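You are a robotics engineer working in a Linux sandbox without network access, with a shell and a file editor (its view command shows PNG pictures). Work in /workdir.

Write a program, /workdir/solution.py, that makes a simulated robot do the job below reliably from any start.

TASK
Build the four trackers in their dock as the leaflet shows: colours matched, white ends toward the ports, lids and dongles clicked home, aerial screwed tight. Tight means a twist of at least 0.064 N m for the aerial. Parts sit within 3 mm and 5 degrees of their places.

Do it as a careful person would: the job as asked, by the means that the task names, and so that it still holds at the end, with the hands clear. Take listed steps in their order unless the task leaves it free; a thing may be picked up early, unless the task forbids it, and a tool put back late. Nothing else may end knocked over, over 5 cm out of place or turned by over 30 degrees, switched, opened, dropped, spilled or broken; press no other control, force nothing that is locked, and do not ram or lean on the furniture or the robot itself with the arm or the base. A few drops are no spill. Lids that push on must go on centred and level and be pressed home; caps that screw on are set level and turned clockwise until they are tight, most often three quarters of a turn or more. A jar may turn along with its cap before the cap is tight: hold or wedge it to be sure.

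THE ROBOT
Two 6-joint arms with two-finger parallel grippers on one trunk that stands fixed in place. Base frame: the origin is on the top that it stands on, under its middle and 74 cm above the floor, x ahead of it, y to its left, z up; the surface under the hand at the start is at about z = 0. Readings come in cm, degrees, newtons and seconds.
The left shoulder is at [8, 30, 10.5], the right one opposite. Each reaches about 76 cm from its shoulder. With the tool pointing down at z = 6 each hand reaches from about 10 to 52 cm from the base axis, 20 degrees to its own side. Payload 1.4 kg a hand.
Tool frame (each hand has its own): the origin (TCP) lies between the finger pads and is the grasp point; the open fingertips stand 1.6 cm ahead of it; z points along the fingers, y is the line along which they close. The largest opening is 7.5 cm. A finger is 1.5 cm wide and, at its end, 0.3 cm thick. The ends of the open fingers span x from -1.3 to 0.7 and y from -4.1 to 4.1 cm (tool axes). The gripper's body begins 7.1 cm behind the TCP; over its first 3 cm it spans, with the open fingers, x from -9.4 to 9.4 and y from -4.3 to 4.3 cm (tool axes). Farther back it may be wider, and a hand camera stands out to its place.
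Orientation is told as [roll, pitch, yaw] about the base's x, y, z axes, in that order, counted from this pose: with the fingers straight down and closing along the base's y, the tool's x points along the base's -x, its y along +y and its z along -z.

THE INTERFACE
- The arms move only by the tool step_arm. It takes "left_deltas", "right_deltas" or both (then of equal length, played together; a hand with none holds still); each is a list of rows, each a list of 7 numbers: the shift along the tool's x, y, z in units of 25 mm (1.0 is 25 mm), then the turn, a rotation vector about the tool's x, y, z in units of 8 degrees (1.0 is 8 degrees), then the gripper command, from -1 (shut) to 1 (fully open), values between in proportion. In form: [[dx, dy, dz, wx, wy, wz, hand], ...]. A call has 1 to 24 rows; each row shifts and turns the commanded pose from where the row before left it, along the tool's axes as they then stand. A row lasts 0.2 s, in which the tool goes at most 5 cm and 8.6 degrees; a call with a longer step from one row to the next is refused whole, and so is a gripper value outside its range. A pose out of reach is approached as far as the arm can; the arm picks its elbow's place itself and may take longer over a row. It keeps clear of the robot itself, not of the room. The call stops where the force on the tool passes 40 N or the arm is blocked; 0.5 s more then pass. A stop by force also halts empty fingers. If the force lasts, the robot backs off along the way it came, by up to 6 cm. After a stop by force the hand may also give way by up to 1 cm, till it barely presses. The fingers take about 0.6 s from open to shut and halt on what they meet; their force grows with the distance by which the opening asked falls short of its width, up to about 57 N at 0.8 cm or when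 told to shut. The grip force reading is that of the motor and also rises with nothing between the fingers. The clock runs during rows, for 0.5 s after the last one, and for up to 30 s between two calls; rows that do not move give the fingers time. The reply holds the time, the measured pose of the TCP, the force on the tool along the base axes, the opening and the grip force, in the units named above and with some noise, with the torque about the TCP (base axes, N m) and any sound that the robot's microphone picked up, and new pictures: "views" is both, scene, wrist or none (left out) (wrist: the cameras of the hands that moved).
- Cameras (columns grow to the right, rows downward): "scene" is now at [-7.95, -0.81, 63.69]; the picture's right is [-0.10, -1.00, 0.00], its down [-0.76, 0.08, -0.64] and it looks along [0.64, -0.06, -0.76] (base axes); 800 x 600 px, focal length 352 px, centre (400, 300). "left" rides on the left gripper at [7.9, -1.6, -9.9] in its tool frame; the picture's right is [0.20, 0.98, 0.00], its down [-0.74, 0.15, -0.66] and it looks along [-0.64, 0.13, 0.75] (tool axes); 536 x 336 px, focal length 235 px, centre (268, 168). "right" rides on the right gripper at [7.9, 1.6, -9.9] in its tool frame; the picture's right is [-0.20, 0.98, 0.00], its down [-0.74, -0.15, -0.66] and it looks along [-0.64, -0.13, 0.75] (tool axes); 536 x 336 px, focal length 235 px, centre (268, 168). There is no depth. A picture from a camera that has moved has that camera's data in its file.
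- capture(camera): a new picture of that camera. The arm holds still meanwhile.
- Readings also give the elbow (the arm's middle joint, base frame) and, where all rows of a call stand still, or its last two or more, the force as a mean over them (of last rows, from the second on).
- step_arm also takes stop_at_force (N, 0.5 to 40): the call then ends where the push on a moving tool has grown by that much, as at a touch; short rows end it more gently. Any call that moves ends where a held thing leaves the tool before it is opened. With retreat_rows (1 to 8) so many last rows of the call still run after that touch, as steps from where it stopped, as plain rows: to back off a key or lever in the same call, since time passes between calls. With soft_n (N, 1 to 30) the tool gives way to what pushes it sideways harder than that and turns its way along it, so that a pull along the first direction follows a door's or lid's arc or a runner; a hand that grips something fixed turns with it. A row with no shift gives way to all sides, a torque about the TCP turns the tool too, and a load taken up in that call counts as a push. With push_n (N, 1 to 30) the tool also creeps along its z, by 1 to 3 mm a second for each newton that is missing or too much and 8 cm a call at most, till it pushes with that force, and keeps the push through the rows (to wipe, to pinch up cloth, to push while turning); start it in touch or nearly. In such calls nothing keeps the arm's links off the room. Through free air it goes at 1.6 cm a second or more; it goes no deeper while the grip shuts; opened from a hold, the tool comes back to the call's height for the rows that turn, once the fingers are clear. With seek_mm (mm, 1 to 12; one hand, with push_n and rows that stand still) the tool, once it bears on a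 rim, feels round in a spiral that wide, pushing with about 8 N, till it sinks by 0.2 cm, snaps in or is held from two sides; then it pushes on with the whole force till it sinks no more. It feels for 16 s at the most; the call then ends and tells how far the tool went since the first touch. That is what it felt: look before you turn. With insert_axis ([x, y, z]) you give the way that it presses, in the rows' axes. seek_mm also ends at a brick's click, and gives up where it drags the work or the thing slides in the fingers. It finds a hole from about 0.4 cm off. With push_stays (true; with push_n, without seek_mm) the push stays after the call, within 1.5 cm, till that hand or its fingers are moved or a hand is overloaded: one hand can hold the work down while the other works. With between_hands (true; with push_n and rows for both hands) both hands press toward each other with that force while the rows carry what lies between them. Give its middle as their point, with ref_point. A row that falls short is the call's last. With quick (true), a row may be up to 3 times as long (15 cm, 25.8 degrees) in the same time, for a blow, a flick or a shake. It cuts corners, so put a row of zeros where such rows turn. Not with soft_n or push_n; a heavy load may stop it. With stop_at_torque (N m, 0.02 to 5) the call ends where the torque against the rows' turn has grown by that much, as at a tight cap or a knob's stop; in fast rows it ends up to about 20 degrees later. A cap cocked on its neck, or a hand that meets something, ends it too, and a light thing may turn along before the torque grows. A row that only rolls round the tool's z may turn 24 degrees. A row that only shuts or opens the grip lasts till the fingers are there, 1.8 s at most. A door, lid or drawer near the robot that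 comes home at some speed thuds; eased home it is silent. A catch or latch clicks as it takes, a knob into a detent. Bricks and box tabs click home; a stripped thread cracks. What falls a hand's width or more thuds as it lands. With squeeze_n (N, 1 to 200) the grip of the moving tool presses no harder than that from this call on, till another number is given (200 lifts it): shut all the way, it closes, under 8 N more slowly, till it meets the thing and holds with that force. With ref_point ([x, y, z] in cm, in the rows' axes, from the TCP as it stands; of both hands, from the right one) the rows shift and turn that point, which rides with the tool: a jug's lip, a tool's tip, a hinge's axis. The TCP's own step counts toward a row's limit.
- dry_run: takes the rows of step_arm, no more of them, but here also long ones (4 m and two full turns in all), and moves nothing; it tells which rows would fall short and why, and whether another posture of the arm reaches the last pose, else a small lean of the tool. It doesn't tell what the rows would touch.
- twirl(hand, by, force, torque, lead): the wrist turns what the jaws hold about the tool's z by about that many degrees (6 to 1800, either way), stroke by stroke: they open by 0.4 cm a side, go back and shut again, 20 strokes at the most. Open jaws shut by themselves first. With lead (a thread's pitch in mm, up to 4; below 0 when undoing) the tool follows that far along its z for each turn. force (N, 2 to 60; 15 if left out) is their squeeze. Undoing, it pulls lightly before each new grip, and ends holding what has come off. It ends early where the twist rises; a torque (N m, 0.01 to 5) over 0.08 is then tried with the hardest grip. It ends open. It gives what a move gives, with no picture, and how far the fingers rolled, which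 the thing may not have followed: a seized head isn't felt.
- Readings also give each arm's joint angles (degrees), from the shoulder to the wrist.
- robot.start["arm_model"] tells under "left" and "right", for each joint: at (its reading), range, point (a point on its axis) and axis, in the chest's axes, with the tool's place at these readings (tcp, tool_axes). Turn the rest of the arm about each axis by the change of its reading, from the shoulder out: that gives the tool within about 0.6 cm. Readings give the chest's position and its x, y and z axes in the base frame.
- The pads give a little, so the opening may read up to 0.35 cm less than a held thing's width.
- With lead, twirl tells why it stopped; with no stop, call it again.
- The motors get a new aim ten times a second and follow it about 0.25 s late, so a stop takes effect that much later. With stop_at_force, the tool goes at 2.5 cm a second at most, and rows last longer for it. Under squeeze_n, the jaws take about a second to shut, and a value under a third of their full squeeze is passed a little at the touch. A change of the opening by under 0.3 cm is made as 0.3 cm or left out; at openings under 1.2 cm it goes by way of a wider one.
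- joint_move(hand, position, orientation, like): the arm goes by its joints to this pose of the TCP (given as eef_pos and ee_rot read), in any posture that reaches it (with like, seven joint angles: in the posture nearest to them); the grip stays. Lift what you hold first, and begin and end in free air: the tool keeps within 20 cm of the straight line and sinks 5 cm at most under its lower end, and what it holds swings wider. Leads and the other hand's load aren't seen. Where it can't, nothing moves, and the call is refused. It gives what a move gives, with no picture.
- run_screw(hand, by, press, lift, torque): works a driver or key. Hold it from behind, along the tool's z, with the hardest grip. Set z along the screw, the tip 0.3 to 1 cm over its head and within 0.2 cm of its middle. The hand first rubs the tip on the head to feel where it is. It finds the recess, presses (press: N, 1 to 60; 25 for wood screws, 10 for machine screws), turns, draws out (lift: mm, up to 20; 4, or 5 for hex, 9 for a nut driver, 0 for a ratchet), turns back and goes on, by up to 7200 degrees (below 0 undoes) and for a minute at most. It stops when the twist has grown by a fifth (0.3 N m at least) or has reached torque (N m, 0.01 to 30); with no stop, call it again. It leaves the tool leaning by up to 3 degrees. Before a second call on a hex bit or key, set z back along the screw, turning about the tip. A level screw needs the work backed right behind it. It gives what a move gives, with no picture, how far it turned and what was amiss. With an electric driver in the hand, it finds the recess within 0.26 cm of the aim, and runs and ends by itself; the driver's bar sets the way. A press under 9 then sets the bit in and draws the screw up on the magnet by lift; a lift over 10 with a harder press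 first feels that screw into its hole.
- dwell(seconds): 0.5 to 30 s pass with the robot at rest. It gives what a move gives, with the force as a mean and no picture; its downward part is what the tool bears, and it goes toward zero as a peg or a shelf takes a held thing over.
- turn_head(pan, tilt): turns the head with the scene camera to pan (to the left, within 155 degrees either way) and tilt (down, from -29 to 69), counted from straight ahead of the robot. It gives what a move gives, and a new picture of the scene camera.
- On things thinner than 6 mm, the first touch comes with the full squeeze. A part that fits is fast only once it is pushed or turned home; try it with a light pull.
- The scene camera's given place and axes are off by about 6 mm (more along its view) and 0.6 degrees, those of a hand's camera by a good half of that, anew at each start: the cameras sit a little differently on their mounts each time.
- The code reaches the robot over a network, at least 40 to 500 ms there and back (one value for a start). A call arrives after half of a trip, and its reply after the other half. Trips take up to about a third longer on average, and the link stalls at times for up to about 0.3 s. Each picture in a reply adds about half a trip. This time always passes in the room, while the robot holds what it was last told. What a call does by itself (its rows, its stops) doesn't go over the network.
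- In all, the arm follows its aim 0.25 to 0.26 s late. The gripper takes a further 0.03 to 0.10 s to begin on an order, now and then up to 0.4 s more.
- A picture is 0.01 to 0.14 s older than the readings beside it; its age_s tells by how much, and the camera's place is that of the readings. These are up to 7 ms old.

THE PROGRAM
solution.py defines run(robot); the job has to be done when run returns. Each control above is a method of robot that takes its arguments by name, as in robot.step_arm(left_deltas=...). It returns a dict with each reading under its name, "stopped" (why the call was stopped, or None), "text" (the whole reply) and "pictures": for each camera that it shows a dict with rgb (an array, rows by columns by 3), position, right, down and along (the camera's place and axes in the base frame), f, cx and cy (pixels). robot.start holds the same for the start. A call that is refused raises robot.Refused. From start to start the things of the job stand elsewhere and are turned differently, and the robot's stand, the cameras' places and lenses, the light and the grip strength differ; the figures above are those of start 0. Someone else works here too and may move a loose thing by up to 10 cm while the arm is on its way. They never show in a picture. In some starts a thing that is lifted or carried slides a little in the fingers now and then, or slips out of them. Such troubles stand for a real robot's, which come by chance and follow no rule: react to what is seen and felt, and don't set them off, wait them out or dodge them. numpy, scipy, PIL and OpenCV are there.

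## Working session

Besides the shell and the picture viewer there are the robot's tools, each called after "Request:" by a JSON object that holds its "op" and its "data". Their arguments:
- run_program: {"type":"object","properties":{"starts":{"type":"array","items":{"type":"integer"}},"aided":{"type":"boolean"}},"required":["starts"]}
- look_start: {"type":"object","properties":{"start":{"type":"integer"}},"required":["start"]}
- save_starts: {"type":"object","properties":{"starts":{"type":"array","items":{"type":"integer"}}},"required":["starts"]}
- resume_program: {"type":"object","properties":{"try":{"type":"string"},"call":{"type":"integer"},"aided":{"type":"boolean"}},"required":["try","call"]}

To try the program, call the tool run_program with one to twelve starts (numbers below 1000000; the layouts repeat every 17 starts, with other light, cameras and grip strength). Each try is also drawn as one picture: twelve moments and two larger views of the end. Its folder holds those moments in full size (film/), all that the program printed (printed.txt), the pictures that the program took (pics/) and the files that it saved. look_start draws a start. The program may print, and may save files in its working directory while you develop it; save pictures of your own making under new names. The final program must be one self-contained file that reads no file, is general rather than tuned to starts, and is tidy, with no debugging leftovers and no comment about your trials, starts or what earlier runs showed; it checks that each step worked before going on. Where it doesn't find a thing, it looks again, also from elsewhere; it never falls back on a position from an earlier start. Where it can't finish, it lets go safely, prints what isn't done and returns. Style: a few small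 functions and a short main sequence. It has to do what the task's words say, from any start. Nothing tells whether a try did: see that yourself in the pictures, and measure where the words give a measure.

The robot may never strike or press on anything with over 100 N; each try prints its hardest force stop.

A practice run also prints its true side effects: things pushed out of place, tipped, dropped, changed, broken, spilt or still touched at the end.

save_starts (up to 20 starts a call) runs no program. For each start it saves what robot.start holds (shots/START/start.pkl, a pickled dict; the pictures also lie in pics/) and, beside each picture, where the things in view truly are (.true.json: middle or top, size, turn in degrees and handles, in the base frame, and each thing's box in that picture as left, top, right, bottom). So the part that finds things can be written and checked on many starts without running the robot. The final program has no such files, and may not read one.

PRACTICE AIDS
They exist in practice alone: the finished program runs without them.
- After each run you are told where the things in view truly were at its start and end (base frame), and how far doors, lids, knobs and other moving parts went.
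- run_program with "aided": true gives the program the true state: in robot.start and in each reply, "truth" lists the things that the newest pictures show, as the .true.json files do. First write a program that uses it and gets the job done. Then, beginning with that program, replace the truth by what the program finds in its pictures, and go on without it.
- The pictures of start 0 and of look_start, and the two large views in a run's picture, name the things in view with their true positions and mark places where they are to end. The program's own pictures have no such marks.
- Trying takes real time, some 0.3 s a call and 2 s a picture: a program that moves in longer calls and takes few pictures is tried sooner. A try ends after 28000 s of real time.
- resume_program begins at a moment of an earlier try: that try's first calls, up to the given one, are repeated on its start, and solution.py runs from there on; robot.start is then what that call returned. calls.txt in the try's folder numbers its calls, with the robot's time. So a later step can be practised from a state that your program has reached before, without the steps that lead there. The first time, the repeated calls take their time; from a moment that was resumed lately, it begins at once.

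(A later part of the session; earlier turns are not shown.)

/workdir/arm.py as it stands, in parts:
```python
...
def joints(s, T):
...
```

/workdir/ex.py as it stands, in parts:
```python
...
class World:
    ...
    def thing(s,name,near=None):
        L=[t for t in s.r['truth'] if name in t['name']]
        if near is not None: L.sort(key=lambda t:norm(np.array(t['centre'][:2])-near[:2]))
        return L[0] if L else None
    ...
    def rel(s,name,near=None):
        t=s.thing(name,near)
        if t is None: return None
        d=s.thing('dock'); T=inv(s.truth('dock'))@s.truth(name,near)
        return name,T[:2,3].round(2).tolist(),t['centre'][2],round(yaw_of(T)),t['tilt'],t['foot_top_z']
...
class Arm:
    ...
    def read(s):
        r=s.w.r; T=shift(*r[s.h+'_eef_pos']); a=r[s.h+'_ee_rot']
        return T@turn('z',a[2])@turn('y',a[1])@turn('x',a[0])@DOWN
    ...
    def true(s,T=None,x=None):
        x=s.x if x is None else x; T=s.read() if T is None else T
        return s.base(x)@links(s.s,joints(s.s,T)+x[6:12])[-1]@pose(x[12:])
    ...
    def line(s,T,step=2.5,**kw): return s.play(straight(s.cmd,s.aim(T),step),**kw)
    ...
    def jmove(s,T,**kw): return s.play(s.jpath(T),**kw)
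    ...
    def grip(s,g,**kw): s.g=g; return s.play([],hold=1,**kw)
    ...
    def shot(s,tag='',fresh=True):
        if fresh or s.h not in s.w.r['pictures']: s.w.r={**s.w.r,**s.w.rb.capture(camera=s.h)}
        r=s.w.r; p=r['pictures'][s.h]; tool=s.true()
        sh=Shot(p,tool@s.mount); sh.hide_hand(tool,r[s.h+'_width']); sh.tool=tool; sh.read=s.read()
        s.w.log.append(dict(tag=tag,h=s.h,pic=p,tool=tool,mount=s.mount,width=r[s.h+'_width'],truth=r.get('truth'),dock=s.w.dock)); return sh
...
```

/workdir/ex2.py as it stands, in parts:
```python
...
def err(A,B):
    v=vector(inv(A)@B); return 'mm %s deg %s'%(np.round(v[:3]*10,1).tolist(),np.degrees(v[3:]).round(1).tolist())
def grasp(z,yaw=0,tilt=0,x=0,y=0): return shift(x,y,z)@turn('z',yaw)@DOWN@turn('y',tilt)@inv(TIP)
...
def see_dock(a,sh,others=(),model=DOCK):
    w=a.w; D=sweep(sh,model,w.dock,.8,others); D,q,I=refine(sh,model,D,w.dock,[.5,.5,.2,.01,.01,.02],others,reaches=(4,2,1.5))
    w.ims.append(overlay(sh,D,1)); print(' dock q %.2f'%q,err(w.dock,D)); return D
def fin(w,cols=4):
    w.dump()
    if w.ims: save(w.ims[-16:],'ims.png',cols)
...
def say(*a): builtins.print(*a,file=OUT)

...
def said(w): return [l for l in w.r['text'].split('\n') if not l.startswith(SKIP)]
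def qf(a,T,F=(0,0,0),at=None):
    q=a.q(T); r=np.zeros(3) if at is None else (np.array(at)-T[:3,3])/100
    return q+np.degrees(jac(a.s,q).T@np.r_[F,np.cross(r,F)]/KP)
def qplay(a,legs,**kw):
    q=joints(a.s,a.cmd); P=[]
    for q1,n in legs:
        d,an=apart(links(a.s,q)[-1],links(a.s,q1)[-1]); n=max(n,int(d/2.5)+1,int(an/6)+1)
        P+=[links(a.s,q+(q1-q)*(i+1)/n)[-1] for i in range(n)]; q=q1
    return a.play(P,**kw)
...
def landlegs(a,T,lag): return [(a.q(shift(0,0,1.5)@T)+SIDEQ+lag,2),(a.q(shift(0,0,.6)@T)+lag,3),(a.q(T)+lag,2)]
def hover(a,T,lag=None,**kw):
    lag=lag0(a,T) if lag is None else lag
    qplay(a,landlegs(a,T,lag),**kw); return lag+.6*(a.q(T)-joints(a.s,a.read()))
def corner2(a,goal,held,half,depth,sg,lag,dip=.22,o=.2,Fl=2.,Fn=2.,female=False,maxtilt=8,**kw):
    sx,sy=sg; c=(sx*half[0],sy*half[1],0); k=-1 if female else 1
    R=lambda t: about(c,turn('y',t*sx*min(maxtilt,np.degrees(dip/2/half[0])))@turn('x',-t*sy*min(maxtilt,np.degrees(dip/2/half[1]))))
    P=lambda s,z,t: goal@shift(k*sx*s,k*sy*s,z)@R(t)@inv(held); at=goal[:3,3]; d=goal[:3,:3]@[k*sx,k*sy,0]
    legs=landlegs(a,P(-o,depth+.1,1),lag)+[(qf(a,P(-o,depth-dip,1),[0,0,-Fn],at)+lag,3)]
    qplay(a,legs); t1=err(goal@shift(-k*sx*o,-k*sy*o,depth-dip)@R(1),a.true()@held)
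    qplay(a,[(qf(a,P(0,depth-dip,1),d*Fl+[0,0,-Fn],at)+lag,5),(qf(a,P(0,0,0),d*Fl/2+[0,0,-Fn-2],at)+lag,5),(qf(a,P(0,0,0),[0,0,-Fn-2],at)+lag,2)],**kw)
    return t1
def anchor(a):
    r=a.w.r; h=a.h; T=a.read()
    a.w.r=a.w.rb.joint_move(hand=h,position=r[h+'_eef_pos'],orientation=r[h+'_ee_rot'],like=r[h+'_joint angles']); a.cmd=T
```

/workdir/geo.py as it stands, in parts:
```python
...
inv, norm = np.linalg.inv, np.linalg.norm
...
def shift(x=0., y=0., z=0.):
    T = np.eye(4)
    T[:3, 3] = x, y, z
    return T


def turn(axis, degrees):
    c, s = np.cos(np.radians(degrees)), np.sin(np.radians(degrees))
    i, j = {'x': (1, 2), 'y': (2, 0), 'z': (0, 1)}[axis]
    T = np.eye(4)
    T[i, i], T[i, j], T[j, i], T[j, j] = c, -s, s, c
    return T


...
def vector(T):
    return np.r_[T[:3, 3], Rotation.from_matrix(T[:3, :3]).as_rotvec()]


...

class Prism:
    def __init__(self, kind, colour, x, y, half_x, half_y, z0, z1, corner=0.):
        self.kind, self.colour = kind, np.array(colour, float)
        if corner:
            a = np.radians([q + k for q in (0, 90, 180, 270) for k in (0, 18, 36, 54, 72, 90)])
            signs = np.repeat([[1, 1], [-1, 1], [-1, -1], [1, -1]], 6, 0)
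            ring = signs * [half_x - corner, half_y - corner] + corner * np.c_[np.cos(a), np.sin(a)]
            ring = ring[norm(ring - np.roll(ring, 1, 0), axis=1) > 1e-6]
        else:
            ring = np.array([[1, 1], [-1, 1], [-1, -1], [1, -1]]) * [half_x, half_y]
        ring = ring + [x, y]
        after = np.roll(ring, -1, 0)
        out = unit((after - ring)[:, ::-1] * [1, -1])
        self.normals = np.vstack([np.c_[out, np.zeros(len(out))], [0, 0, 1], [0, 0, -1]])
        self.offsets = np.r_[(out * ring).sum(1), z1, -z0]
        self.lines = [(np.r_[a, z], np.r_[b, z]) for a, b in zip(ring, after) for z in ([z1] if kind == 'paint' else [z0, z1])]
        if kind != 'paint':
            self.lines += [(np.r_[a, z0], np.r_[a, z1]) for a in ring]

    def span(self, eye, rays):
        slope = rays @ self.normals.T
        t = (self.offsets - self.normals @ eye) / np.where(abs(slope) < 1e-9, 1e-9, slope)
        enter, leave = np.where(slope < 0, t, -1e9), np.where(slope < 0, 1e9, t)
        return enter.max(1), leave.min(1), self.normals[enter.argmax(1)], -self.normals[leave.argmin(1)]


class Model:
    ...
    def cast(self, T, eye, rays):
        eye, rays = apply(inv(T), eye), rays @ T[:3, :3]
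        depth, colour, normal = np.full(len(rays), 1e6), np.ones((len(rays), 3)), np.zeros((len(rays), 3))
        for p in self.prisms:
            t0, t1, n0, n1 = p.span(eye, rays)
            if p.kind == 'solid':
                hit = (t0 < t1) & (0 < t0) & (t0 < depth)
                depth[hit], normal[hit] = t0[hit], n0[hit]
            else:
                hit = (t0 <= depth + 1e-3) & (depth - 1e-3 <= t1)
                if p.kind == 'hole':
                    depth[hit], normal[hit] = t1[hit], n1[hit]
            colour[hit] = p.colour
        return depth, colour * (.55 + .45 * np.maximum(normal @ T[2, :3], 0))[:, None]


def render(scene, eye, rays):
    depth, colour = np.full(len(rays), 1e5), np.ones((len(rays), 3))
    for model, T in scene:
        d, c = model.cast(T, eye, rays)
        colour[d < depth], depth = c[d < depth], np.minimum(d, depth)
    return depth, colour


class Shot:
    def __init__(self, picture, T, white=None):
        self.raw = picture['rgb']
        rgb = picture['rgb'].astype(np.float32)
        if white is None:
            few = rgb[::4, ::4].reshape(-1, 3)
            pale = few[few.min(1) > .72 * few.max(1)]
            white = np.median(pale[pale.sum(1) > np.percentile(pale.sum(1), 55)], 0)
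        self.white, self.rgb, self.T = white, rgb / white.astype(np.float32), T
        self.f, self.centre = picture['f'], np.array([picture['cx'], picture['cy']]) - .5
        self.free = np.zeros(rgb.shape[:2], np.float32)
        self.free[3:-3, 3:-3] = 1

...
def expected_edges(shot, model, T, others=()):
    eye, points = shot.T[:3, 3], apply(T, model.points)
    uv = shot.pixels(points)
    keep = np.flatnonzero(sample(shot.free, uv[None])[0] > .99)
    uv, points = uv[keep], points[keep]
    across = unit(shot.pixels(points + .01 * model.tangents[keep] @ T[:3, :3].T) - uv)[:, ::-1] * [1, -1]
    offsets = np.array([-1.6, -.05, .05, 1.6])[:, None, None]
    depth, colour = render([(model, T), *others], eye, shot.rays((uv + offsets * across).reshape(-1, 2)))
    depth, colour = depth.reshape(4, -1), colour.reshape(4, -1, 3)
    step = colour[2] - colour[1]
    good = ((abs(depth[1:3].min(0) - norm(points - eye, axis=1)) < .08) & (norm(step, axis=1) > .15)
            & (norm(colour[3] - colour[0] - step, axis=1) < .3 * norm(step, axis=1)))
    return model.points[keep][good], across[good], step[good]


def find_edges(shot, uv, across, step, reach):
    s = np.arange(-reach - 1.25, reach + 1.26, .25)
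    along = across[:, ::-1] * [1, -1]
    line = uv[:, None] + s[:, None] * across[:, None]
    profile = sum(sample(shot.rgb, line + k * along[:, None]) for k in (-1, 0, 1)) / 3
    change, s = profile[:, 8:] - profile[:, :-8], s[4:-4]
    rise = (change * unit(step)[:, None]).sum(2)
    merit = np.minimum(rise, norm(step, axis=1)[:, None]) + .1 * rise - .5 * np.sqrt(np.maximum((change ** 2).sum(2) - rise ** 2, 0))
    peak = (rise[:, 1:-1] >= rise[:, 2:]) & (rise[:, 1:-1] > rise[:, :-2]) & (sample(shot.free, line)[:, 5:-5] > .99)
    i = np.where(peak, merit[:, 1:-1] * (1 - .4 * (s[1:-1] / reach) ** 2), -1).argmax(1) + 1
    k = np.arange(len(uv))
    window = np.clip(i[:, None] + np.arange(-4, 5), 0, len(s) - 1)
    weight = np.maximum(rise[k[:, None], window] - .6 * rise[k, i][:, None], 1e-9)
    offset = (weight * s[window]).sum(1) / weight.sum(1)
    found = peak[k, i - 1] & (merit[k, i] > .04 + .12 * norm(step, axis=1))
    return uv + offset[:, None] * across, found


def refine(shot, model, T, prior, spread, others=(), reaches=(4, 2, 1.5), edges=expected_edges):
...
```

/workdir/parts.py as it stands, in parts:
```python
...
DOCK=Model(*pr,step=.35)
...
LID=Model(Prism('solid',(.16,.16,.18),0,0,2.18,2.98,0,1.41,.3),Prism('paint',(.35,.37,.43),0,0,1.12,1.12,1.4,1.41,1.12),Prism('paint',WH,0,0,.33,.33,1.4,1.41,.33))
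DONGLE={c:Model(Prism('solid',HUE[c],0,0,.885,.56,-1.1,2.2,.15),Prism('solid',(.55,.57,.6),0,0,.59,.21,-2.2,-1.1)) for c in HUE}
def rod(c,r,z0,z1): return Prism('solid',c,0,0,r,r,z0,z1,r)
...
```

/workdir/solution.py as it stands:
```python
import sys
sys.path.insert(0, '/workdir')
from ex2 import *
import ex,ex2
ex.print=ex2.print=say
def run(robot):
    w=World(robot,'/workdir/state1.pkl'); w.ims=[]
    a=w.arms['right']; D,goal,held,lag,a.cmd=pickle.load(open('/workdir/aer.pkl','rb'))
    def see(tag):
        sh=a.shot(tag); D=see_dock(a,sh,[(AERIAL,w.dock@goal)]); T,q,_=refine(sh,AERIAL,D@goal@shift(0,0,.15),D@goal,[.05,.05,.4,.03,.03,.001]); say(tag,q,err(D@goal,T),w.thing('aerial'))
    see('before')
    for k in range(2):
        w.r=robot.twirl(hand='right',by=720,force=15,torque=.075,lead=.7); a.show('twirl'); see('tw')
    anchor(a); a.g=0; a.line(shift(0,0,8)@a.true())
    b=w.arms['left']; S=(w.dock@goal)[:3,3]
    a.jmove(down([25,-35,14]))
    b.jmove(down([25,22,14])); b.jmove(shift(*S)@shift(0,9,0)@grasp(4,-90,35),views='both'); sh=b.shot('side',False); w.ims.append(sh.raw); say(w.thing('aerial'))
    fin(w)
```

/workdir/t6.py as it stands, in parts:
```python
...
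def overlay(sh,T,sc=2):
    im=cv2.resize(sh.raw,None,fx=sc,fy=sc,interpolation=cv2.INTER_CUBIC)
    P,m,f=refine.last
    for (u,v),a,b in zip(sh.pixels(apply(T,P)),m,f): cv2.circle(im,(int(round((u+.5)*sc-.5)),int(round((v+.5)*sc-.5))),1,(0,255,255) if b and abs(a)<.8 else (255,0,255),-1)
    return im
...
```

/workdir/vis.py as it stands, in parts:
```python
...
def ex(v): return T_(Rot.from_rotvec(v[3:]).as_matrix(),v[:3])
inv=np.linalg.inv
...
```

```bash
cd /workdir
python3 - <<'E'
import re
s=open('geo.py').read()
s=s.replace("""        return depth, colour * (.55 + .45 * np.maximum(normal @ T[2, :3], 0))[:, None]""","""        return depth, colour""")
s=s.replace("self.kind, self.colour = kind, np.array(colour, float)","self.kind, self.colour = kind, tone(np.array(colour, float))")
s=s.replace("class Prism:","def tone(rgb):\n    return rgb - .6 * rgb.mean(-1, keepdims=True)\n\n\nclass Prism:")
s=s.replace("depth, colour = np.full(len(rays), 1e5), np.ones((len(rays), 3))","depth, colour = np.full(len(rays), 1e5), np.full((len(rays), 3), .4)")
s=s.replace("white, rgb / white.astype(np.float32), T","white, tone(rgb / white.astype(np.float32)), T")
s=s.replace("(norm(step, axis=1) > .15)","(norm(step, axis=1) > .17)").replace("merit[k, i] > .04 + .12 *","merit[k, i] > .02 + .12 *")
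open('geo.py','w').write(s)
s=open('parts.py').read()
s=s.replace("Prism('solid',(.55,.57,.6),0,0,.59,.21,-2.2,-1.1)","Prism('solid',(.75,.78,.83),0,0,.59,.21,-2.2,-1.1)")
open('parts.py','w').write(s)
E
cat runs/018_start1/o.txt | cut -c1-250 | tail -20; tail -8 runs/018_start1/calls.txt; ls runs/018_start1 runs/019_start1; cat runs/019_start1/solution.py 2>/dev/null | head -50
```

```text
[np.float64(40.37266238835619), np.float64(-2.9289252149945213)]
held [-1.42, 0.06, 2.1, -1.59, 1.6, -0.91] 1.73
plug toward tool x -1.0
32.37597313960128 [-0.138 -0.847  0.514] [-0.167 -0.986  0.   ]
{'name': 'blue dongle', 'centre': [27.4, -19.5, 2.3], 'size': [1.8, 1.2, 4.4], 'yaw': -10.0, 'tilt': 61, 'foot_top_z': [0.7, 3.9]}
6.6 1.77
30 mm [-0.1, 1.5, 0.0] deg [-0.1, 0.5, 0.1] [-0.9, -2.1, -0.2] 7.2 (60, [27.4, -18.4, 1.9], [0.3, 3.5]) [22.2, -8.9, 1.8] [] None
45 mm [3.3, 2.3, 1.9] deg [-0.4, 1.4, 0.2] [-1.0, -1.5, 0.3] 5.3 (55, [27.4, -18.3, 2.3], [0.6, 4.1]) [22.2, -8.9, 1.8] [] None
60 mm [4.9, 3.0, 1.1] deg [-0.2, 1.9, 0.3] [-0.8, -2.0, 0.1] 4.9 (43, [27.4, -18.1, 2.7], [0.7, 4.7]) [22.2, -8.9, 1.8] [] None
75 mm [4.7, 3.3, -0.7] deg [-0.1, 2.1, 0.2] [-1.0, -2.0, 0.2] 4.8 (27, [27.4, -17.6, 3.0], [0.8, 5.2]) [22.2, -8.9, 1.8] [] None
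88 mm [6.4, 3.1, -0.4] deg [-0.3, 2.3, 0.2] [-0.4, -1.9, 0.4] 4.6 (16, [27.5, -17.4, 3.0], [0.7, 5.3]) [22.2, -8.9, 1.8] [] None
{'name': 'blue dongle', 'centre': [27.4, -18.2, 6.6], 'size': [1.8, 1.2, 4.4], 'yaw': -10.0, 'tilt': 18, 'foot_top_z': [4.3, 8.9]} [ 27.365 -18.467   8.022]
129 285.7 s step_arm
130 287.2 s step_arm
131 288.8 s step_arm
132 290.4 s step_arm
133 291.7 s step_arm
134 293.2 s step_arm
135 294.9 s step_arm
136 295.9 s step_arm
runs/018_start1:
calls.txt
film
film.png
ims.png
log.pkl
o.txt
pics
printed.txt
solution.py

runs/019_start1:
calls.txt
film
film.png
ims.png
log.pkl
o.txt
pics
printed.txt
solution.py
import sys
sys.path.insert(0, '/workdir')
from ex2 import *
def run(robot):
    w=World(robot,'/workdir/state1.pkl'); w.ims=[]; rng=np.random.default_rng(0)
    a=w.arms['right']; anchor(a); a.g=-1
    name='blue dongle'; M=DONGLE['blue']; s=-1
    wall=w.dock@shift(-7,6.49,-H)   # y outward
    def at(n,h,t=0): return wall@shift(0,n,h)@turn('z',90*s)@DOWN@turn('y',t)@inv(TIP)
    a.line(at(2.5,4.3),step=1); a.grip(-1,squeeze_n=3); n=-wall[:3,1]
    qplay(a,[(qf(a,at(1.5,4.3),n*1.),4),(qf(a,at(.6,4.3,-10),n*1.5),6)]); t=w.thing(name); say(t,w.r['right_force'],err(at(.6,4.3,-10),a.true()))
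    a.grip(-1,squeeze_n=50); qplay(a,[(a.q(at(1.5,4.5,-10)),3),(a.q(at(1.5,8.5,-10)),3)],views='wrist'); say(w.thing(name),(a.true()@TIP)[:3,3])
    held=inv(at(.6,4.3,-10))@wall@shift(0,.6,4.3-1.4)
    goal=shift(3.5,4.4,0)@shift(0,0,1.1)@turn('z',0)   # body centre frame when home
    low=shift(0,0,-2.2); goal=goal@low
    for k in range(8):
        lag=hover(a,w.dock@goal@shift(0,0,2.0)@inv(held@low),views='wrist'); sh=a.shot('over',False)
        held=inhand(a,M,held,sh,(.3,.3,.3,.15,.02,.02) if k==0 else (.1,.1,.1,.03,.02,.02),reaches=(5,3,1.5)); D=see_dock(a,sh,[(M,sh.tool@held)]); sg=[(1,1),(1,-1),(-1,1),(-1,-1)][k%4]
        say('  est',f3((inv(D)@sh.tool@held)[:3,3]),err(D@goal,sh.tool@held@low),w.rel(name)[1:])
        t1=corner2(a,D@goal@shift(0,0,.5),held@low,(.6,.22),.6,sg,lag,dip=.15,o=.2,maxtilt=10,Fl=1.5)
        say(sg,'touch',t1,'end',err(D@goal,a.true()@held@low),w.r['right_force'],w.rel(name)[1:],w.thing('dock')['centre'],said(w))
        qplay(a,[(a.q(shift(0,0,1.5)@a.true()),4)])
    fin(w)
```

```bash
cd /workdir && cat > solution.py <<'E'
import sys
sys.path.insert(0, '/workdir')
from ex2 import *
import ex,ex2
ex.print=ex2.print=say
def run(robot):
    w=World(robot,'/workdir/state1.pkl'); w.ims=[]; rng=np.random.default_rng(0)
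    a=w.arms['right']; anchor(a); a.g=-1; a.grip(-1,squeeze_n=50)
    name='blue dongle'; M=DONGLE['blue']
    t=w.thing(name); say(t)
    G=grasp(1.4,-90,0); T=a.true()
    say('tool in dock',(inv(w.dock)@T).round(2))
    a.line(shift(0,0,1)@T)
    a.jmove(w.dock@shift(-10.5,4.4,4.5)@grasp(1.4,-90,0),views='wrist'); sh=a.shot('over',False); say(w.thing(name))
    D=see_dock(a,sh); best=[]
    for t in range(-40,41,8):
        h=inv(grasp(1.4,-90,t)); T,q,_=refine(sh,M,sh.tool@h,sh.tool@h,(.03,.25,.25,.1,.01,.01),[(DOCK,D)],reaches=(6,3,1.5)); n=len(refine.last[0])
        best.append((q,t,n,err(D@shift(-10.5,4.4,4.5),T),inv(sh.tool)@T)); say(best[-1][:4])
    held=max(best,key=lambda b:b[0])[4]
    low=shift(0,0,-2.2); goal=shift(-10.5,4.4,0)
    def look(z,lag=None):
        nonlocal held
        lag=hover(a,w.dock@goal@shift(0,0,z)@inv(held@low),lag,views='wrist'); sh=a.shot('over',False)
        D=see_dock(a,sh,[(M,sh.tool@held)])
        T,q,_=refine(sh,M,sh.tool@held,sh.tool@held,(.03,.15,.15,.06,.01,.01),[(DOCK,D)],reaches=(4,2,1.5)); w.ims.append(overlay(sh,T,1)); say(' inhand',round(q,2),err(sh.tool@held,T),'rel',err(D@goal,T@low),w.rel(name)[1:]); held=inv(sh.tool)@T
        return D,lag
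    def state(tag,D): say(tag,err(D@goal,a.true()@held@low),w.r['right_force'],w.rel(name)[1:],said(w))
    for dx,dy in ((0,0),(0,.1),(0,-.1),(.1,0),(-.1,0),(0,0)):
        D,lag=look(1.0); P=lambda z: D@goal@shift(dx,dy,z)@inv(held@low)
        qplay(a,landlegs(a,P(.1),lag)+[(qf(a,P(-.3),[0,0,-3],D[:3,3]*0+(D@goal)[:3,3])+lag,5)]); state(('straight',dx,dy),D)
        qplay(a,[(a.q(shift(0,0,1.5)@a.true()),4)])
    for k in range(8):
        D,lag=look(1.0); sg=[(1,1),(1,-1),(-1,1),(-1,-1)][k%4]
        t1=corner2(a,D@goal@shift(0,0,-.5),held@low,(.6,.22),.5,sg,lag,dip=.17,o=.2,maxtilt=14,Fl=1.5); state(('corner',sg,t1),D)
        qplay(a,[(a.q(shift(0,0,1.5)@a.true()),4)])
    fin(w)
E
```

```text
(no output)
```

Request:
{"op": "resume_program", "data": {"try": "runs/018_start1", "call": 136, "aided": true}}

```text
start 1: the program ran to its end; ended at 406 s after 54 calls; force stops 0; side effects: dock dongle blue is still touched; picture: runs/023_start1/film.png
truly, at the start (base frame, cm): charging dock middle [22.2, -8.9, 1.8], turned 170.0 degrees; red tracker shell middle [54.4, 41.6, 1.0], turned -157.0 degrees; battery middle [34.2, 36.0, 0.8], turned -62.0 degrees; yellow tracker shell middle [19.8, 27.1, 1.0], turned -114.0 degrees; battery middle [20.9, 18.6, 0.8], turned -157.0 degrees; green tracker shell middle [12.2, 6.7, 1.0], turned 64.0 degrees; battery middle [26.2, 11.5, 0.8], turned 133.0 degrees; blue tracker shell middle [35.7, 5.6, 1.0], turned -55.0 degrees; battery middle [33.9, 27.1, 0.8], turned -3.0 degrees; tracker lid middle [44.8, -6.9, 0.7], turned 114.0 degrees; red dongle middle [45.7, -22.6, 0.6], turned 63.0 degrees; tracker lid middle [22.7, -29.9, 0.7], turned 110.0 degrees; yellow dongle middle [49.7,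 -34.8, 0.6], turned -80.0 degrees; tracker lid middle [43.4, -15.4, 0.7], turned -45.0 degrees; green dongle middle [47.4, -29.6, 0.6], turned -100.0 degrees; tracker lid middle [60.2, -29.1, 0.7], turned 122.0 degrees
truly, at the end (base frame, cm): charging dock middle [22.2, -8.9, 1.8], turned 170.0 degrees; red tracker shell middle [54.4, 41.6, 1.0], turned -157.0 degrees; battery middle [34.2, 36.0, 0.8], turned -62.0 degrees; yellow tracker shell middle [26.0, -7.4, 3.0], turned 170.0 degrees; green tracker shell middle [12.2, 6.7, 1.0], turned 64.0 degrees; battery middle [26.2, 11.5, 0.8], turned 133.0 degrees; blue tracker shell middle [35.7, 5.6, 1.0], turned -55.0 degrees; battery middle [33.9, 27.1, 0.8], turned -3.0 degrees; tracker lid middle [44.8, -6.9, 0.7], turned 114.0 degrees; red dongle middle [45.7, -22.6, 0.6], turned 63.0 degrees; tracker lid middle [22.7, -29.9, 0.7], turned 110.0 degrees; tracker lid middle [26.0, -7.4, 4.3], turned 170.0 degrees; green dongle middle [47.4, -29.6, 0.6], turned -100.0 degrees; blue dongle middle [32.0, -14.9, 5.4], turned -10.0 degrees; aerial middle [35.9, -43.7, 4.9], turned 15.0 degrees; dongle holder middle [35.2, -41.1, 0.9], turned -75.0 degrees
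```

```bash
cd /workdir && grep -v ' dock q' runs/023_start1/o.txt | cut -c1-260
```

```text
{'name': 'blue dongle', 'centre': [27.4, -18.2, 6.6], 'size': [1.8, 1.2, 4.4], 'yaw': -10.0, 'tilt': 18, 'foot_top_z': [4.3, 8.9]}
tool in dock [[ 0.    1.    0.01 -6.75]
 [ 1.   -0.    0.02  8.56]
 [ 0.02  0.01 -1.    7.03]
 [ 0.    0.    0.    1.  ]]
{'name': 'blue dongle', 'centre': [31.5, -15.1, 7.0], 'size': [1.8, 1.2, 4.4], 'yaw': -10.0, 'tilt': 18, 'foot_top_z': [4.7, 9.3]}
(np.float64(0.0), -40, 23, 'mm [2.9, 13.9, 3.2] deg [40.4, -0.2, -0.3]')
(np.float64(0.0), -32, 23, 'mm [2.9, 12.3, 2.0] deg [32.4, -0.2, -0.3]')
(np.float64(0.0625), -24, 16, 'mm [2.9, 10.5, 1.1] deg [24.4, -0.2, -0.3]')
(np.float64(0.11764705882352941), -16, 17, 'mm [3.0, 8.6, 0.4] deg [16.3, -0.2, -0.3]')
(np.float64(0.2631578947368421), -8, 19, 'mm [2.9, 5.1, 0.5] deg [6.5, -0.1, -0.3]')
(np.float64(0.07692307692307693), 0, 13, 'mm [2.9, 4.3, -0.1] deg [0.6, -0.1, -0.3]')
(np.float64(0.7272727272727273), 8, 11, 'mm [2.9, 1.0, 0.9] deg [-9.5, -0.1, -0.4]')
(np.float64(0.7857142857142857), 16, 14, 'mm [2.9, 1.6, -0.1] deg [-16.5, -0.1, -0.4]')
(np.float64(0.7647058823529411), 24, 17, 'mm [2.9, 1.5, -0.4] deg [-19.6, -0.0, -0.4]')
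(0.0, 32, 17, 'mm [2.8, -2.5, 2.0] deg [-31.6, 0.0, -0.4]')
(0.0, 40, 17, 'mm [2.8, -4.4, 3.3] deg [-39.0, 0.0, -0.4]')
 inhand 1.0 mm [0.0, 0.5, -0.3] deg [-2.0, 0.0, -0.0] rel mm [1.1, -3.5, 9.7] deg [-2.5, -0.1, 0.1] ([-10.48, 4.14], 5.7, 180, 2, [3.5, 7.9])
('straight', 0, 0) mm [0.8, -1.0, -7.8] deg [-0.3, -0.6, 0.2] [0.2, 0.1, -0.1] ([-10.51, 4.34], 4.0, 180, 1, [1.7, 6.2]) []
 inhand 0.0 mm [0.0, -0.0, 0.0] deg [0.0, 0.0, -0.0] rel mm [0.4, -0.4, 7.4] deg [-0.1, -0.4, 0.0] ([-10.51, 4.34], 5.5, 180, 0, [3.3, 7.7])
('straight', 0, 0.1) mm [-0.2, -1.4, -1.1] deg [-0.4, -0.2, 0.1] [-0.3, 1.4, 5.2] ([-10.61, 4.32], 4.7, 180, 0, [2.5, 6.9]) []
 inhand 0.9 mm [-0.0, 0.2, -0.0] deg [0.1, 0.0, 0.0] rel mm [-0.5, -2.5, 8.0] deg [-0.4, -0.2, 0.3] ([-10.58, 4.13], 5.5, 180, 0, [3.3, 7.7])
('straight', 0, -0.1) mm [0.7, -1.2, -4.3] deg [-0.3, -0.2, -0.1] [-0.1, -1.3, 0.9] ([-10.51, 4.34], 4.3, 180, 0, [2.1, 6.5]) []
 inhand 1.0 mm [-0.0, -0.0, 0.0] deg [-0.0, 0.0, 0.0] rel mm [0.4, -2.2, 8.2] deg [-0.4, -0.4, -0.1] ([-10.58, 4.13], 5.5, 180, 0, [3.3, 7.8])
('straight', 0.1, 0) mm [0.4, -1.2, -0.8] deg [-0.2, -0.1, 0.2] [1.1, 1.0, 5.3] ([-10.51, 4.34], 4.7, 180, 0, [2.5, 6.9]) []
 inhand 1.0 mm [0.1, 0.0, -0.4] deg [0.5, 0.0, 0.0] rel mm [-0.3, -2.9, 7.3] deg [0.1, -0.0, 0.2] ([-10.56, 4.03], 5.5, 180, 0, [3.3, 7.7])
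('straight', -0.1, 0) mm [0.3, -0.3, -6.9] deg [-0.3, -0.6, -0.2] [-0.8, -0.3, 0.1] ([-10.53, 4.44], 4.1, 180, 1, [1.9, 6.3]) []
 inhand 1.0 mm [0.0, -0.0, -0.1] deg [-0.1, 0.0, 0.0] rel mm [0.4, -2.8, 6.3] deg [-0.2, -0.5, 0.3] ([-10.56, 4.03], 5.4, 180, 1, [3.2, 7.6])
('straight', 0, 0) mm [0.5, -0.7, -5.7] deg [-0.4, -0.4, -0.2] [-0.7, -0.9, 0.3] ([-10.53, 4.44], 4.3, 180, 1, [2.1, 6.5]) []
 inhand 1.0 mm [0.0, -0.1, -0.0] deg [-0.1, 0.0, 0.0] rel mm [-0.4, -2.6, 7.4] deg [-0.2, -0.2, 0.2] ([-10.58, 4.13], 5.5, 180, 0, [3.3, 7.7])
('corner', (1, 1), 'mm [0.6, -0.1, -1.8] deg [-0.0, -0.6, -0.1]') mm [1.0, -1.1, -9.9] deg [-0.9, -0.9, -0.6] [-1.7, -0.4, 1.4] ([-10.53, 4.44], 3.8, 179, 1, [1.6, 6.0]) []
 inhand 0.91 mm [-0.0, -0.1, 0.1] deg [-0.2, -0.0, 0.0] rel mm [0.1, -2.5, 4.7] deg [-0.1, -0.4, 0.2] ([-10.58, 4.13], 5.2, 180, 0, [3.0, 7.4])
STOP t 354.2 [ 31.47 -13.6    8.83] F [-0.8, -0.9, 0.3] M [0.03, -0.04, 0.03] w 1.68 51.0 None ['right hand out of reach, approached as far as the arm can: row 3 (row 3: joint 4 at its end (1 is at the shoulder); short by 0.6 cm and 3.0 degrees)']
('corner', (1, -1), 'mm [-0.4, 2.9, 12.9] deg [-2.7, -0.6, 0.3]') mm [2.6, -4.3, -1.2] deg [-0.5, 0.0, 0.2] [0.2, 2.8, 7.0] ([-10.26, 4.08], 4.8, 180, 0, [2.6, 7.0]) []
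 inhand 0.0 mm [-0.0, 0.0, 0.0] deg [0.0, -0.0, -0.0] rel mm [0.1, -4.0, 11.2] deg [-0.0, 0.6, 0.1] ([-10.54, 3.93], 5.9, 180, 1, [3.7, 8.1])
('corner', (-1, 1), 'mm [-1.0, 0.4, -0.3] deg [0.3, 0.1, 0.3]') mm [0.8, -1.9, -9.8] deg [-0.7, -0.8, -0.1] [0.2, -0.3, 2.7] ([-10.63, 4.42], 3.8, 179, 1, [1.6, 6.0]) []
 inhand 1.0 mm [0.0, -0.2, 0.0] deg [-0.5, 0.0, -0.0] rel mm [1.1, -4.4, 7.0] deg [-0.3, -0.1, 0.4] ([-10.44, 3.95], 5.5, 180, 0, [3.3, 7.7])
STOP t 371.7 [ 31.97 -13.92   8.62] F [-1.3, -1.0, -0.6] M [0.01, 0.0, 0.0] w 1.68 51.0 None ['right hand out of reach, approached as far as the arm can: row 2 (row 2: joint 4 at its end (1 is at the shoulder); short by 0.5 cm and 6.0 degrees)']
STOP t 372.6 [ 32.1  -13.79   8.24] F [-0.5, -1.2, -0.4] M [0.0, -0.02, -0.01] w 1.68 51.3 None ['right hand out of reach, approached as far as the arm can: row 1 (row 1: joint 4 at its end (1 is at the shoulder); short by 0.4 cm and 1.0 degrees)']
('corner', (-1, -1), 'mm [2.1, -1.9, 9.8] deg [-10.1, 5.9, -0.8]') mm [2.0, -3.2, 5.3] deg [4.5, -2.6, 0.3] [-0.5, -1.2, -0.4] ([-10.56, 4.03], 5.3, 180, 6, [3.0, 7.5]) ['right hand out of reach, approached as far as the arm can: row 1 (row 1: joint 4 at its e
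STOP t 373.7 [ 32.09 -13.87   8.3 ] F [0.5, 0.0, -0.1] M [0.0, 0.03, -0.01] w 1.68 51.4 None ['right hand out of reach, approached as far as the arm can: row 2 (row 2: joint 4 at its end (1 is at the shoulder); short by 0.6 cm and 0.0 degrees)']
 inhand 0.0 mm [0.0, 0.0, 0.0] deg [0.0, -0.0, -0.0] rel mm [1.0, -0.9, 5.8] deg [0.4, -0.5, 0.5] ([-10.5, 4.24], 5.3, 180, 1, [3.1, 7.6])
('corner', (1, 1), 'mm [1.3, -0.4, 0.4] deg [-0.4, -0.2, -0.1]') mm [0.7, -1.5, -8.3] deg [-1.0, -0.4, 0.1] [-0.6, -1.3, 0.4] ([-10.63, 4.42], 4.0, 180, 1, [1.8, 6.2]) []
 inhand 1.0 mm [-0.0, 0.1, -0.0] deg [0.2, 0.0, 0.0] rel mm [-1.1, -1.9, 8.8] deg [-0.0, 0.1, 0.3] ([-10.69, 4.21], 5.6, 180, 0, [3.4, 7.8])
STOP t 386.9 [ 31.53 -13.61   8.88] F [-2.0, -1.4, -0.5] M [0.0, 0.01, -0.02] w 1.68 50.4 None ['right hand out of reach, approached as far as the arm can: row 3 (row 3: joint 4 at its end (1 is at the shoulder); short by 0.6 cm and 4.0 degrees)']
('corner', (1, -1), 'mm [-0.1, 2.5, 13.8] deg [-3.4, -1.2, 0.4]') mm [2.3, -4.2, -0.8] deg [-0.3, 0.1, 0.8] [0.1, 2.2, 8.2] ([-10.36, 4.06], 4.8, -179, 0, [2.6, 7.0]) []
 inhand 0.93 mm [0.0, 0.2, -0.0] deg [0.7, -0.0, 0.0] rel mm [0.9, -2.4, 10.7] deg [0.6, -0.0, 0.3] ([-10.46, 4.04], 5.8, 180, 0, [3.6, 8.0])
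('corner', (-1, 1), 'mm [-1.3, -0.5, 0.2] deg [0.4, 0.1, 0.4]') mm [0.9, -1.2, -10.3] deg [-0.8, -0.5, -0.1] [-0.9, -1.4, 1.9] ([-10.63, 4.42], 3.8, 179, 1, [1.6, 6.0]) []
 inhand 0.89 mm [0.0, -0.2, 0.0] deg [-0.7, 0.0, 0.0] rel mm [1.5, -1.4, 6.6] deg [-0.3, -0.5, 0.5] ([-10.4, 4.26], 5.4, 180, 0, [3.2, 7.6])
STOP t 404.4 [ 32.04 -14.16   8.62] F [-0.3, -0.6, 0.1] M [0.01, 0.0, 0.01] w 1.68 51.0 None ['right hand out of reach, approached as far as the arm can: row 2 (row 2: joint 4 at its end (1 is at the shoulder); short by 0.6 cm and 5.0 degrees)']
STOP t 405.2 [ 32.22 -14.     8.4 ] F [-0.9, -0.9, -0.4] M [-0.01, 0.01, -0.06] w 1.68 51.2 None ['right hand out of reach, approached as far as the arm can: row 1 (row 1: joint 4 at its end (1 is at the shoulder); short by 0.4 cm and 1.0 degrees)']
('corner', (-1, -1), 'mm [1.6, 0.2, 9.5] deg [-9.8, 5.4, -0.5]') mm [0.7, -1.6, 6.9] deg [4.7, -2.7, 0.6] [-0.9, -0.9, -0.4] ([-10.69, 4.21], 5.4, 180, 5, [3.1, 7.7]) ['right hand out of reach, approached as far as the arm can: row 1 (row 1: joint 4 at its end
STOP t 406.3 [ 32.21 -14.01   8.44] F [-0.3, -0.7, 0.1] M [0.03, 0.02, -0.01] w 1.68 51.1 None ['right hand out of reach, approached as far as the arm can: row 2 (row 2: joint 4 at its end (1 is at the shoulder); short by 0.6 cm and 0.0 degrees)']
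```

```bash
cd /workdir
python3 - <<'E'
s=open('/workdir/solution.py').read()
i=s.index("    for dx,dy in")
s=s[:i]+'''    for flip in (0,1):
      if flip:
        goal=goal@turn('z',180); a.line(shift(0,0,1)@a.true()); a.jmove(w.dock@goal@shift(0,0,2)@inv(held@low))
      for k in range(4):
        D,lag=look(1.0); D,lag=look(1.0,lag); P=lambda z: D@goal@shift(0,0,z)@inv(held@low)
        qplay(a,landlegs(a,P(.1),lag)+[(qf(a,P(-.8),[0,0,-3],(D@goal)[:3,3])+lag,5)]); state(('straight'),D)
        if vector(inv(D@goal)@a.true()@held@low)[2]<-.4: break
        qplay(a,[(a.q(shift(0,0,1.5)@a.true()),4)])
      for F in (6,9,12,16,20,25,30):
        qplay(a,[(qf(a,P(-1.0),[0,0,-F],(D@goal)[:3,3])+lag,3)]); state(F,D)
      for F in (0,4,8,12,16,22):
        qplay(a,[(qf(a,P(-1.0),[0,0,F],(D@goal)[:3,3]),3)]); state(-F,D); say(w.thing('dock')['centre'],w.thing('dock')['tilt'])
        if vector(inv(D@goal)@a.true()@held@low)[2]>-.6: break
      qplay(a,[(a.q(P(1.5)),4)])
    fin(w)
'''
open('/workdir/solution.py','w').write(s)
E
```

```text
(no output)
```

Request:
{"op": "resume_program", "data": {"try": "runs/018_start1", "call": 136, "aided": true}}

```text
start 1: the program ran to its end; ended at 362 s after 39 calls; force stops 0; side effects: dock dongle blue is still touched; picture: runs/024_start1/film.png
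truly, at the start (base frame, cm): charging dock middle [22.2, -8.9, 1.8], turned 170.0 degrees; red tracker shell middle [54.4, 41.6, 1.0], turned -157.0 degrees; battery middle [34.2, 36.0, 0.8], turned -62.0 degrees; yellow tracker shell middle [19.8, 27.1, 1.0], turned -114.0 degrees; battery middle [20.9, 18.6, 0.8], turned -157.0 degrees; green tracker shell middle [12.2, 6.7, 1.0], turned 64.0 degrees; battery middle [26.2, 11.5, 0.8], turned 133.0 degrees; blue tracker shell middle [35.7, 5.6, 1.0], turned -55.0 degrees; battery middle [33.9, 27.1, 0.8], turned -3.0 degrees; tracker lid middle [44.8, -6.9, 0.7], turned 114.0 degrees; red dongle middle [45.7, -22.6, 0.6], turned 63.0 degrees; tracker lid middle [22.7, -29.9, 0.7], turned 110.0 degrees; yellow dongle middle [49.7, -34.8, 0.6], turned -80.0 degrees; tracker lid middle [43.4, -15.4, 0.7], turned -45.0 degrees; green dongle middle [47.4, -29.6, 0.6], turned -100.0 degrees; tracker lid middle [60.2, -29.1, 0.7], turned 122.0 degrees
truly, at the end (base frame, cm): charging dock middle [22.2, -8.9, 1.8], turned 170.0 degrees; red tracker shell middle [54.4, 41.6, 1.0], turned -157.0 degrees; battery middle [34.2, 36.0, 0.8], turned -62.0 degrees; yellow tracker shell middle [26.0, -7.4, 3.0], turned 170.0 degrees; green tracker shell middle [12.2, 6.7, 1.0], turned 64.0 degrees; battery middle [26.2, 11.5, 0.8], turned 133.0 degrees; blue tracker shell middle [35.7, 5.6, 1.0], turned -55.0 degrees; battery middle [33.9, 27.1, 0.8], turned -3.0 degrees; tracker lid middle [44.8, -6.9, 0.7], turned 114.0 degrees; red dongle middle [45.7, -22.6, 0.6], turned 63.0 degrees; tracker lid middle [22.7, -29.9, 0.7], turned 110.0 degrees; yellow dongle middle [49.7, -34.8, 0.6], turned -80.0 degrees; tracker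 lid middle [26.0, -7.4, 4.3], turned 170.0 degrees; green dongle middle [47.4, -29.6, 0.6], turned -100.0 degrees; tracker lid middle [60.2, -29.1, 0.7], turned 122.0 degrees; blue dongle middle [31.8, -15.2, 5.6], turned 170.0 degrees
```

```bash
cd /workdir && grep -v ' dock q\|np.float\|^(0.0' runs/024_start1/o.txt | cut -c1-200 | tail -n +7
```

```text
 inhand 1.0 mm [0.0, 0.5, -0.3] deg [-2.0, -0.0, -0.0] rel mm [0.7, -3.3, 10.1] deg [-2.6, -0.1, -0.0] ([-10.48, 4.14], 5.7, 180, 2, [3.5, 8.0])
 inhand 1.0 mm [-0.0, 0.1, -0.0] deg [-0.3, 0.0, 0.0] rel mm [0.1, -1.7, 9.6] deg [-0.6, 0.1, 0.1] ([-10.5, 4.24], 5.7, 180, 0, [3.5, 7.9])
straight mm [-0.9, -2.9, -0.5] deg [-0.4, 0.0, 0.1] [0.3, 1.7, 10.4] ([-10.59, 4.22], 4.8, 180, 0, [2.6, 7.0]) []
 inhand 0.9 mm [-0.0, 0.1, -0.0] deg [0.3, 0.0, 0.0] rel mm [-0.3, -2.5, 7.6] deg [-0.0, -0.1, -0.0] ([-10.58, 4.13], 5.5, 180, 0, [3.3, 7.7])
 inhand 0.89 mm [0.0, -0.1, 0.0] deg [-0.2, 0.0, 0.0] rel mm [1.1, -1.8, 6.6] deg [-0.1, -0.4, 0.3] ([-10.48, 4.14], 5.4, 180, 0, [3.2, 7.6])
straight mm [0.5, -1.0, -9.8] deg [-0.5, -0.3, 0.0] [0.4, 1.4, 4.6] ([-10.51, 4.34], 3.8, 180, 0, [1.6, 6.0]) []
6 mm [0.4, -2.3, -10.7] deg [-0.8, -0.3, 0.0] [-0.5, 0.3, 5.5] ([-10.51, 4.34], 3.8, 180, 0, [1.6, 6.0]) []
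9 mm [0.4, -2.7, -11.2] deg [-0.9, -0.3, -0.1] [-0.2, 1.7, 10.5] ([-10.53, 4.44], 3.8, 180, 0, [1.6, 6.0]) []
12 mm [1.0, -3.4, -11.9] deg [-1.1, -0.2, -0.0] [-0.2, 0.3, 11.6] ([-10.53, 4.44], 3.8, 180, 0, [1.6, 6.0]) []
16 mm [0.7, -3.4, -12.3] deg [-1.1, -0.2, -0.1] [0.7, -0.1, 16.4] ([-10.53, 4.44], 3.8, 180, 0, [1.6, 6.0]) []
20 mm [0.7, -3.6, -12.8] deg [-1.2, -0.3, -0.2] [-1.1, 0.4, 20.0] ([-10.53, 4.44], 3.8, 180, 0, [1.6, 6.0]) []
25 mm [0.9, -4.1, -13.2] deg [-1.2, -0.4, -0.2] [-1.0, 0.4, 23.4] ([-10.53, 4.44], 3.8, 180, 0, [1.6, 6.0]) []
30 mm [1.3, -4.8, -14.0] deg [-1.2, -0.4, -0.2] [0.6, 0.6, 29.5] ([-10.53, 4.44], 3.8, 180, 0, [1.6, 6.0]) []
0 mm [-0.2, 0.1, -9.1] deg [-0.3, 0.1, -0.1] [0.1, 0.1, 0.7] ([-10.63, 4.42], 3.8, 180, 0, [1.6, 6.0]) []
[22.2, -8.9, 1.8] 0
-4 mm [0.1, 0.3, -7.1] deg [0.0, 0.2, 0.1] [-1.1, 0.5, -0.4] ([-10.53, 4.44], 4.0, 180, 0, [1.8, 6.2]) []
[22.2, -8.9, 1.8] 0
-8 mm [-0.4, 1.0, -4.4] deg [0.0, 0.3, 0.1] [0.1, 1.6, -1.0] ([-10.53, 4.44], 4.2, 180, 1, [2.0, 6.4]) []
[22.2, -8.9, 1.8] 0
 inhand 1.0 mm [0.0, -0.1, 0.0] deg [0.0, -0.0, -0.0] rel mm [-1.1, 0.5, 9.5] deg [0.1, 0.1, 0.2] ([-10.43, 4.46], 5.7, 0, 1, [3.4, 7.9])
 inhand 1.0 mm [0.0, -0.1, 0.0] deg [-0.2, -0.0, 0.0] rel mm [-2.7, -1.0, 9.3] deg [-0.3, 0.4, 0.1] ([-10.25, 4.59], 5.6, 0, 1, [3.4, 7.8])
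straight mm [0.5, -0.8, -9.0] deg [0.3, -0.2, -0.1] [1.1, 0.2, 3.6] ([-10.53, 4.44], 3.8, 0, 1, [1.6, 6.0]) []
6 mm [0.2, -1.5, -9.7] deg [-0.0, -0.3, 0.0] [0.2, 0.0, 6.9] ([-10.53, 4.44], 3.8, 0, 1, [1.6, 6.0]) []
9 mm [-0.1, -2.1, -10.2] deg [-0.1, -0.2, -0.1] [1.1, 1.0, 10.6] ([-10.53, 4.44], 3.8, 0, 1, [1.6, 6.0]) []
12 mm [-0.9, -2.5, -10.8] deg [-0.3, 0.0, 0.0] [-0.5, -0.9, 13.5] ([-10.53, 4.44], 3.8, 0, 1, [1.6, 6.0]) []
16 mm [-1.1, -3.6, -11.3] deg [-0.4, 0.1, -0.1] [0.1, 1.3, 16.5] ([-10.53, 4.44], 3.8, 0, 1, [1.6, 6.0]) []
20 mm [-1.6, -4.5, -13.8] deg [-0.7, 0.5, -0.1] [-1.1, 1.9, 19.3] ([-10.53, 4.44], 3.8, 0, 1, [1.6, 6.0]) []
25 mm [-4.7, -5.0, -16.7] deg [-1.2, 1.0, 0.0] [0.1, 0.0, 24.1] ([-10.53, 4.44], 3.8, 0, 1, [1.6, 6.0]) []
30 mm [-4.6, -5.9, -17.4] deg [-1.3, 1.0, -0.1] [0.7, 1.0, 28.0] ([-10.53, 4.44], 3.8, 0, 1, [1.6, 6.0]) []
0 mm [0.2, 1.4, -8.5] deg [0.5, -0.3, 0.0] [0.0, 0.5, 0.6] ([-10.53, 4.44], 3.8, 0, 1, [1.6, 6.0]) []
[22.2, -8.9, 1.8] 0
-4 mm [0.7, 1.8, -7.2] deg [0.6, -0.4, 0.2] [-2.0, -1.8, -1.7] ([-10.63, 4.42], 3.9, 0, 1, [1.7, 6.1]) []
[22.2, -8.9, 1.8] 0
-8 mm [0.7, 2.7, -5.5] deg [0.8, -0.4, 0.2] [-1.7, -2.9, -2.6] ([-10.63, 4.42], 4.0, 0, 1, [1.8, 6.2]) []
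[22.2, -8.9, 1.8] 0
```

```bash
cd /workdir && cat runs/018_start1/solution.py | tail -32; python3 - <<'E'
s=open('/workdir/solution.py').read()
s=s.replace("    for flip in (0,1):\n      if flip:\n        goal=goal@turn('z',180); a.line(shift(0,0,1)@a.true()); a.jmove(w.dock@goal@shift(0,0,2)@inv(held@low))",
"""    for flip in (0,180):
        A=a.aim(w.dock@shift(10.5,4.4,1)@turn('z',flip)@inv(held@low)); v=vector(inv(a.cmd)@A)
        r=robot.dry_run(right_deltas=[[*map(float,v[:3]/2.5),*map(float,np.degrees(v[3:])/8),-1]]); say(flip,joints(-1,A),r['text'])
    for flip in (1,):
      if flip:
        a.line(w.dock@shift(-10.5,7.5,2)@inv(held@low)); goal=shift(10.5,4.4,0); a.line(w.dock@goal@shift(0,0,2.6)@inv(held@low))""")
open('/workdir/solution.py','w').write(s)
E
```

```text
import sys
sys.path.insert(0, '/workdir')
from ex2 import *
def run(robot):
    w=World(robot,'/workdir/state1.pkl'); w.ims=[]; rng=np.random.default_rng(0)
    a=w.arms['right']; anchor(a)
    name='blue dongle'; M=DONGLE['blue']; T=shift(36.7,-28.8,.58)@turn('z',-125)@turn('x',90)
    flat=turn('x',-90)
    opts=[flat@grasp(-.05,y,t,0,-1.4) for y,t in((90,-30),(-90,30))]
    G=max(opts,key=lambda G:slack(a.q(T@G))); say([slack(a.q(T@G)) for G in opts])
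    held=pick(a,M,T,G,1.8,squeeze=20); say('held',f3(vector(held)),w.r['right_width'])
    a.line(shift(0,0,5)@a.true())
    s=np.sign(-held[0,2]); say('plug toward tool x',s)
    wall=w.dock@shift(-7,6.49,-H)   # y outward
    def at(n,h): return wall@shift(0,n,h)@turn('z',90*s)@DOWN@inv(TIP)
    L=3.65
    P=lambda al,extra: at(L*np.cos(np.radians(al))+.25-extra,.7+L*np.sin(np.radians(al)))
    say(slack(a.q(P(30,0))),(P(30,0)@held)[:3,2],wall[:3,1])
    a.jmove(shift(0,0,4)@P(30,-1)); a.line(P(30,-1),step=1,views='wrist'); a.shot('pre',False); say(w.thing(name))
    a.grip(-1,squeeze_n=3); say(w.r['right_grip_force'],w.r['right_width'])
    for al in (30,45,60,75,88):
        a.line(P(al,.5),step=.3,views='wrist'); sh=a.shot('piv',False); w.ims.append(sh.raw); t=w.thing(name)
        say(al,err(P(al,0),a.true()),w.r['right_force'],w.r['right_grip_force'],t and (t['tilt'],t['centre'],t['foot_top_z']),w.thing('dock')['centre'],said(w),w.r['stopped'])
    a.grip(-1,squeeze_n=50); a.line(P(88,-1.5),step=.5); a.line(shift(0,0,4)@a.true(),views='wrist'); sh=a.shot('up',False); w.ims.append(sh.raw)
    say(w.thing(name),(a.true()@TIP)[:3,3])
    fin(w)
```

Request:
{"op": "resume_program", "data": {"try": "runs/018_start1", "call": 136, "aided": true}}

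```text
start 1: the program ran to its end; ended at 329 s after 24 calls; force stops 0; side effects: dock dongle blue is still touched; picture: runs/025_start1/film.png
truly, at the start (base frame, cm): charging dock middle [22.2, -8.9, 1.8], turned 170.0 degrees; red tracker shell middle [54.4, 41.6, 1.0], turned -157.0 degrees; battery middle [34.2, 36.0, 0.8], turned -62.0 degrees; yellow tracker shell middle [19.8, 27.1, 1.0], turned -114.0 degrees; battery middle [20.9, 18.6, 0.8], turned -157.0 degrees; green tracker shell middle [12.2, 6.7, 1.0], turned 64.0 degrees; battery middle [26.2, 11.5, 0.8], turned 133.0 degrees; blue tracker shell middle [35.7, 5.6, 1.0], turned -55.0 degrees; battery middle [33.9, 27.1, 0.8], turned -3.0 degrees; tracker lid middle [44.8, -6.9, 0.7], turned 114.0 degrees; red dongle middle [45.7, -22.6, 0.6], turned 63.0 degrees; tracker lid middle [22.7, -29.9, 0.7], turned 110.0 degrees; yellow dongle middle [49.7, -34.8, 0.6], turned -80.0 degrees; tracker lid middle [43.4, -15.4, 0.7], turned -45.0 degrees; green dongle middle [47.4, -29.6, 0.6], turned -100.0 degrees; tracker lid middle [60.2, -29.1, 0.7], turned 122.0 degrees
truly, at the end (base frame, cm): charging dock middle [22.2, -8.9, 1.8], turned 170.0 degrees; red tracker shell middle [54.4, 41.6, 1.0], turned -157.0 degrees; battery middle [34.2, 36.0, 0.8], turned -62.0 degrees; yellow tracker shell middle [26.0, -7.4, 3.0], turned 170.0 degrees; green tracker shell middle [12.2, 6.7, 1.0], turned 64.0 degrees; battery middle [26.2, 11.5, 0.8], turned 133.0 degrees; blue tracker shell middle [35.7, 5.6, 1.0], turned -55.0 degrees; battery middle [33.9, 27.1, 0.8], turned -3.0 degrees; tracker lid middle [44.8, -6.9, 0.7], turned 114.0 degrees; tracker lid middle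 [22.7, -29.9, 0.7], turned 110.0 degrees; yellow dongle middle [49.7, -34.8, 0.6], turned -80.0 degrees; tracker lid middle [26.0, -7.4, 4.3], turned 170.0 degrees; tracker lid middle [60.2, -29.1, 0.7], turned 122.0 degrees; blue dongle middle [11.1, -11.6, 6.2], turned -10.0 degrees; dongle holder middle [35.2, -41.1, 0.9], turned -75.0 degrees
```

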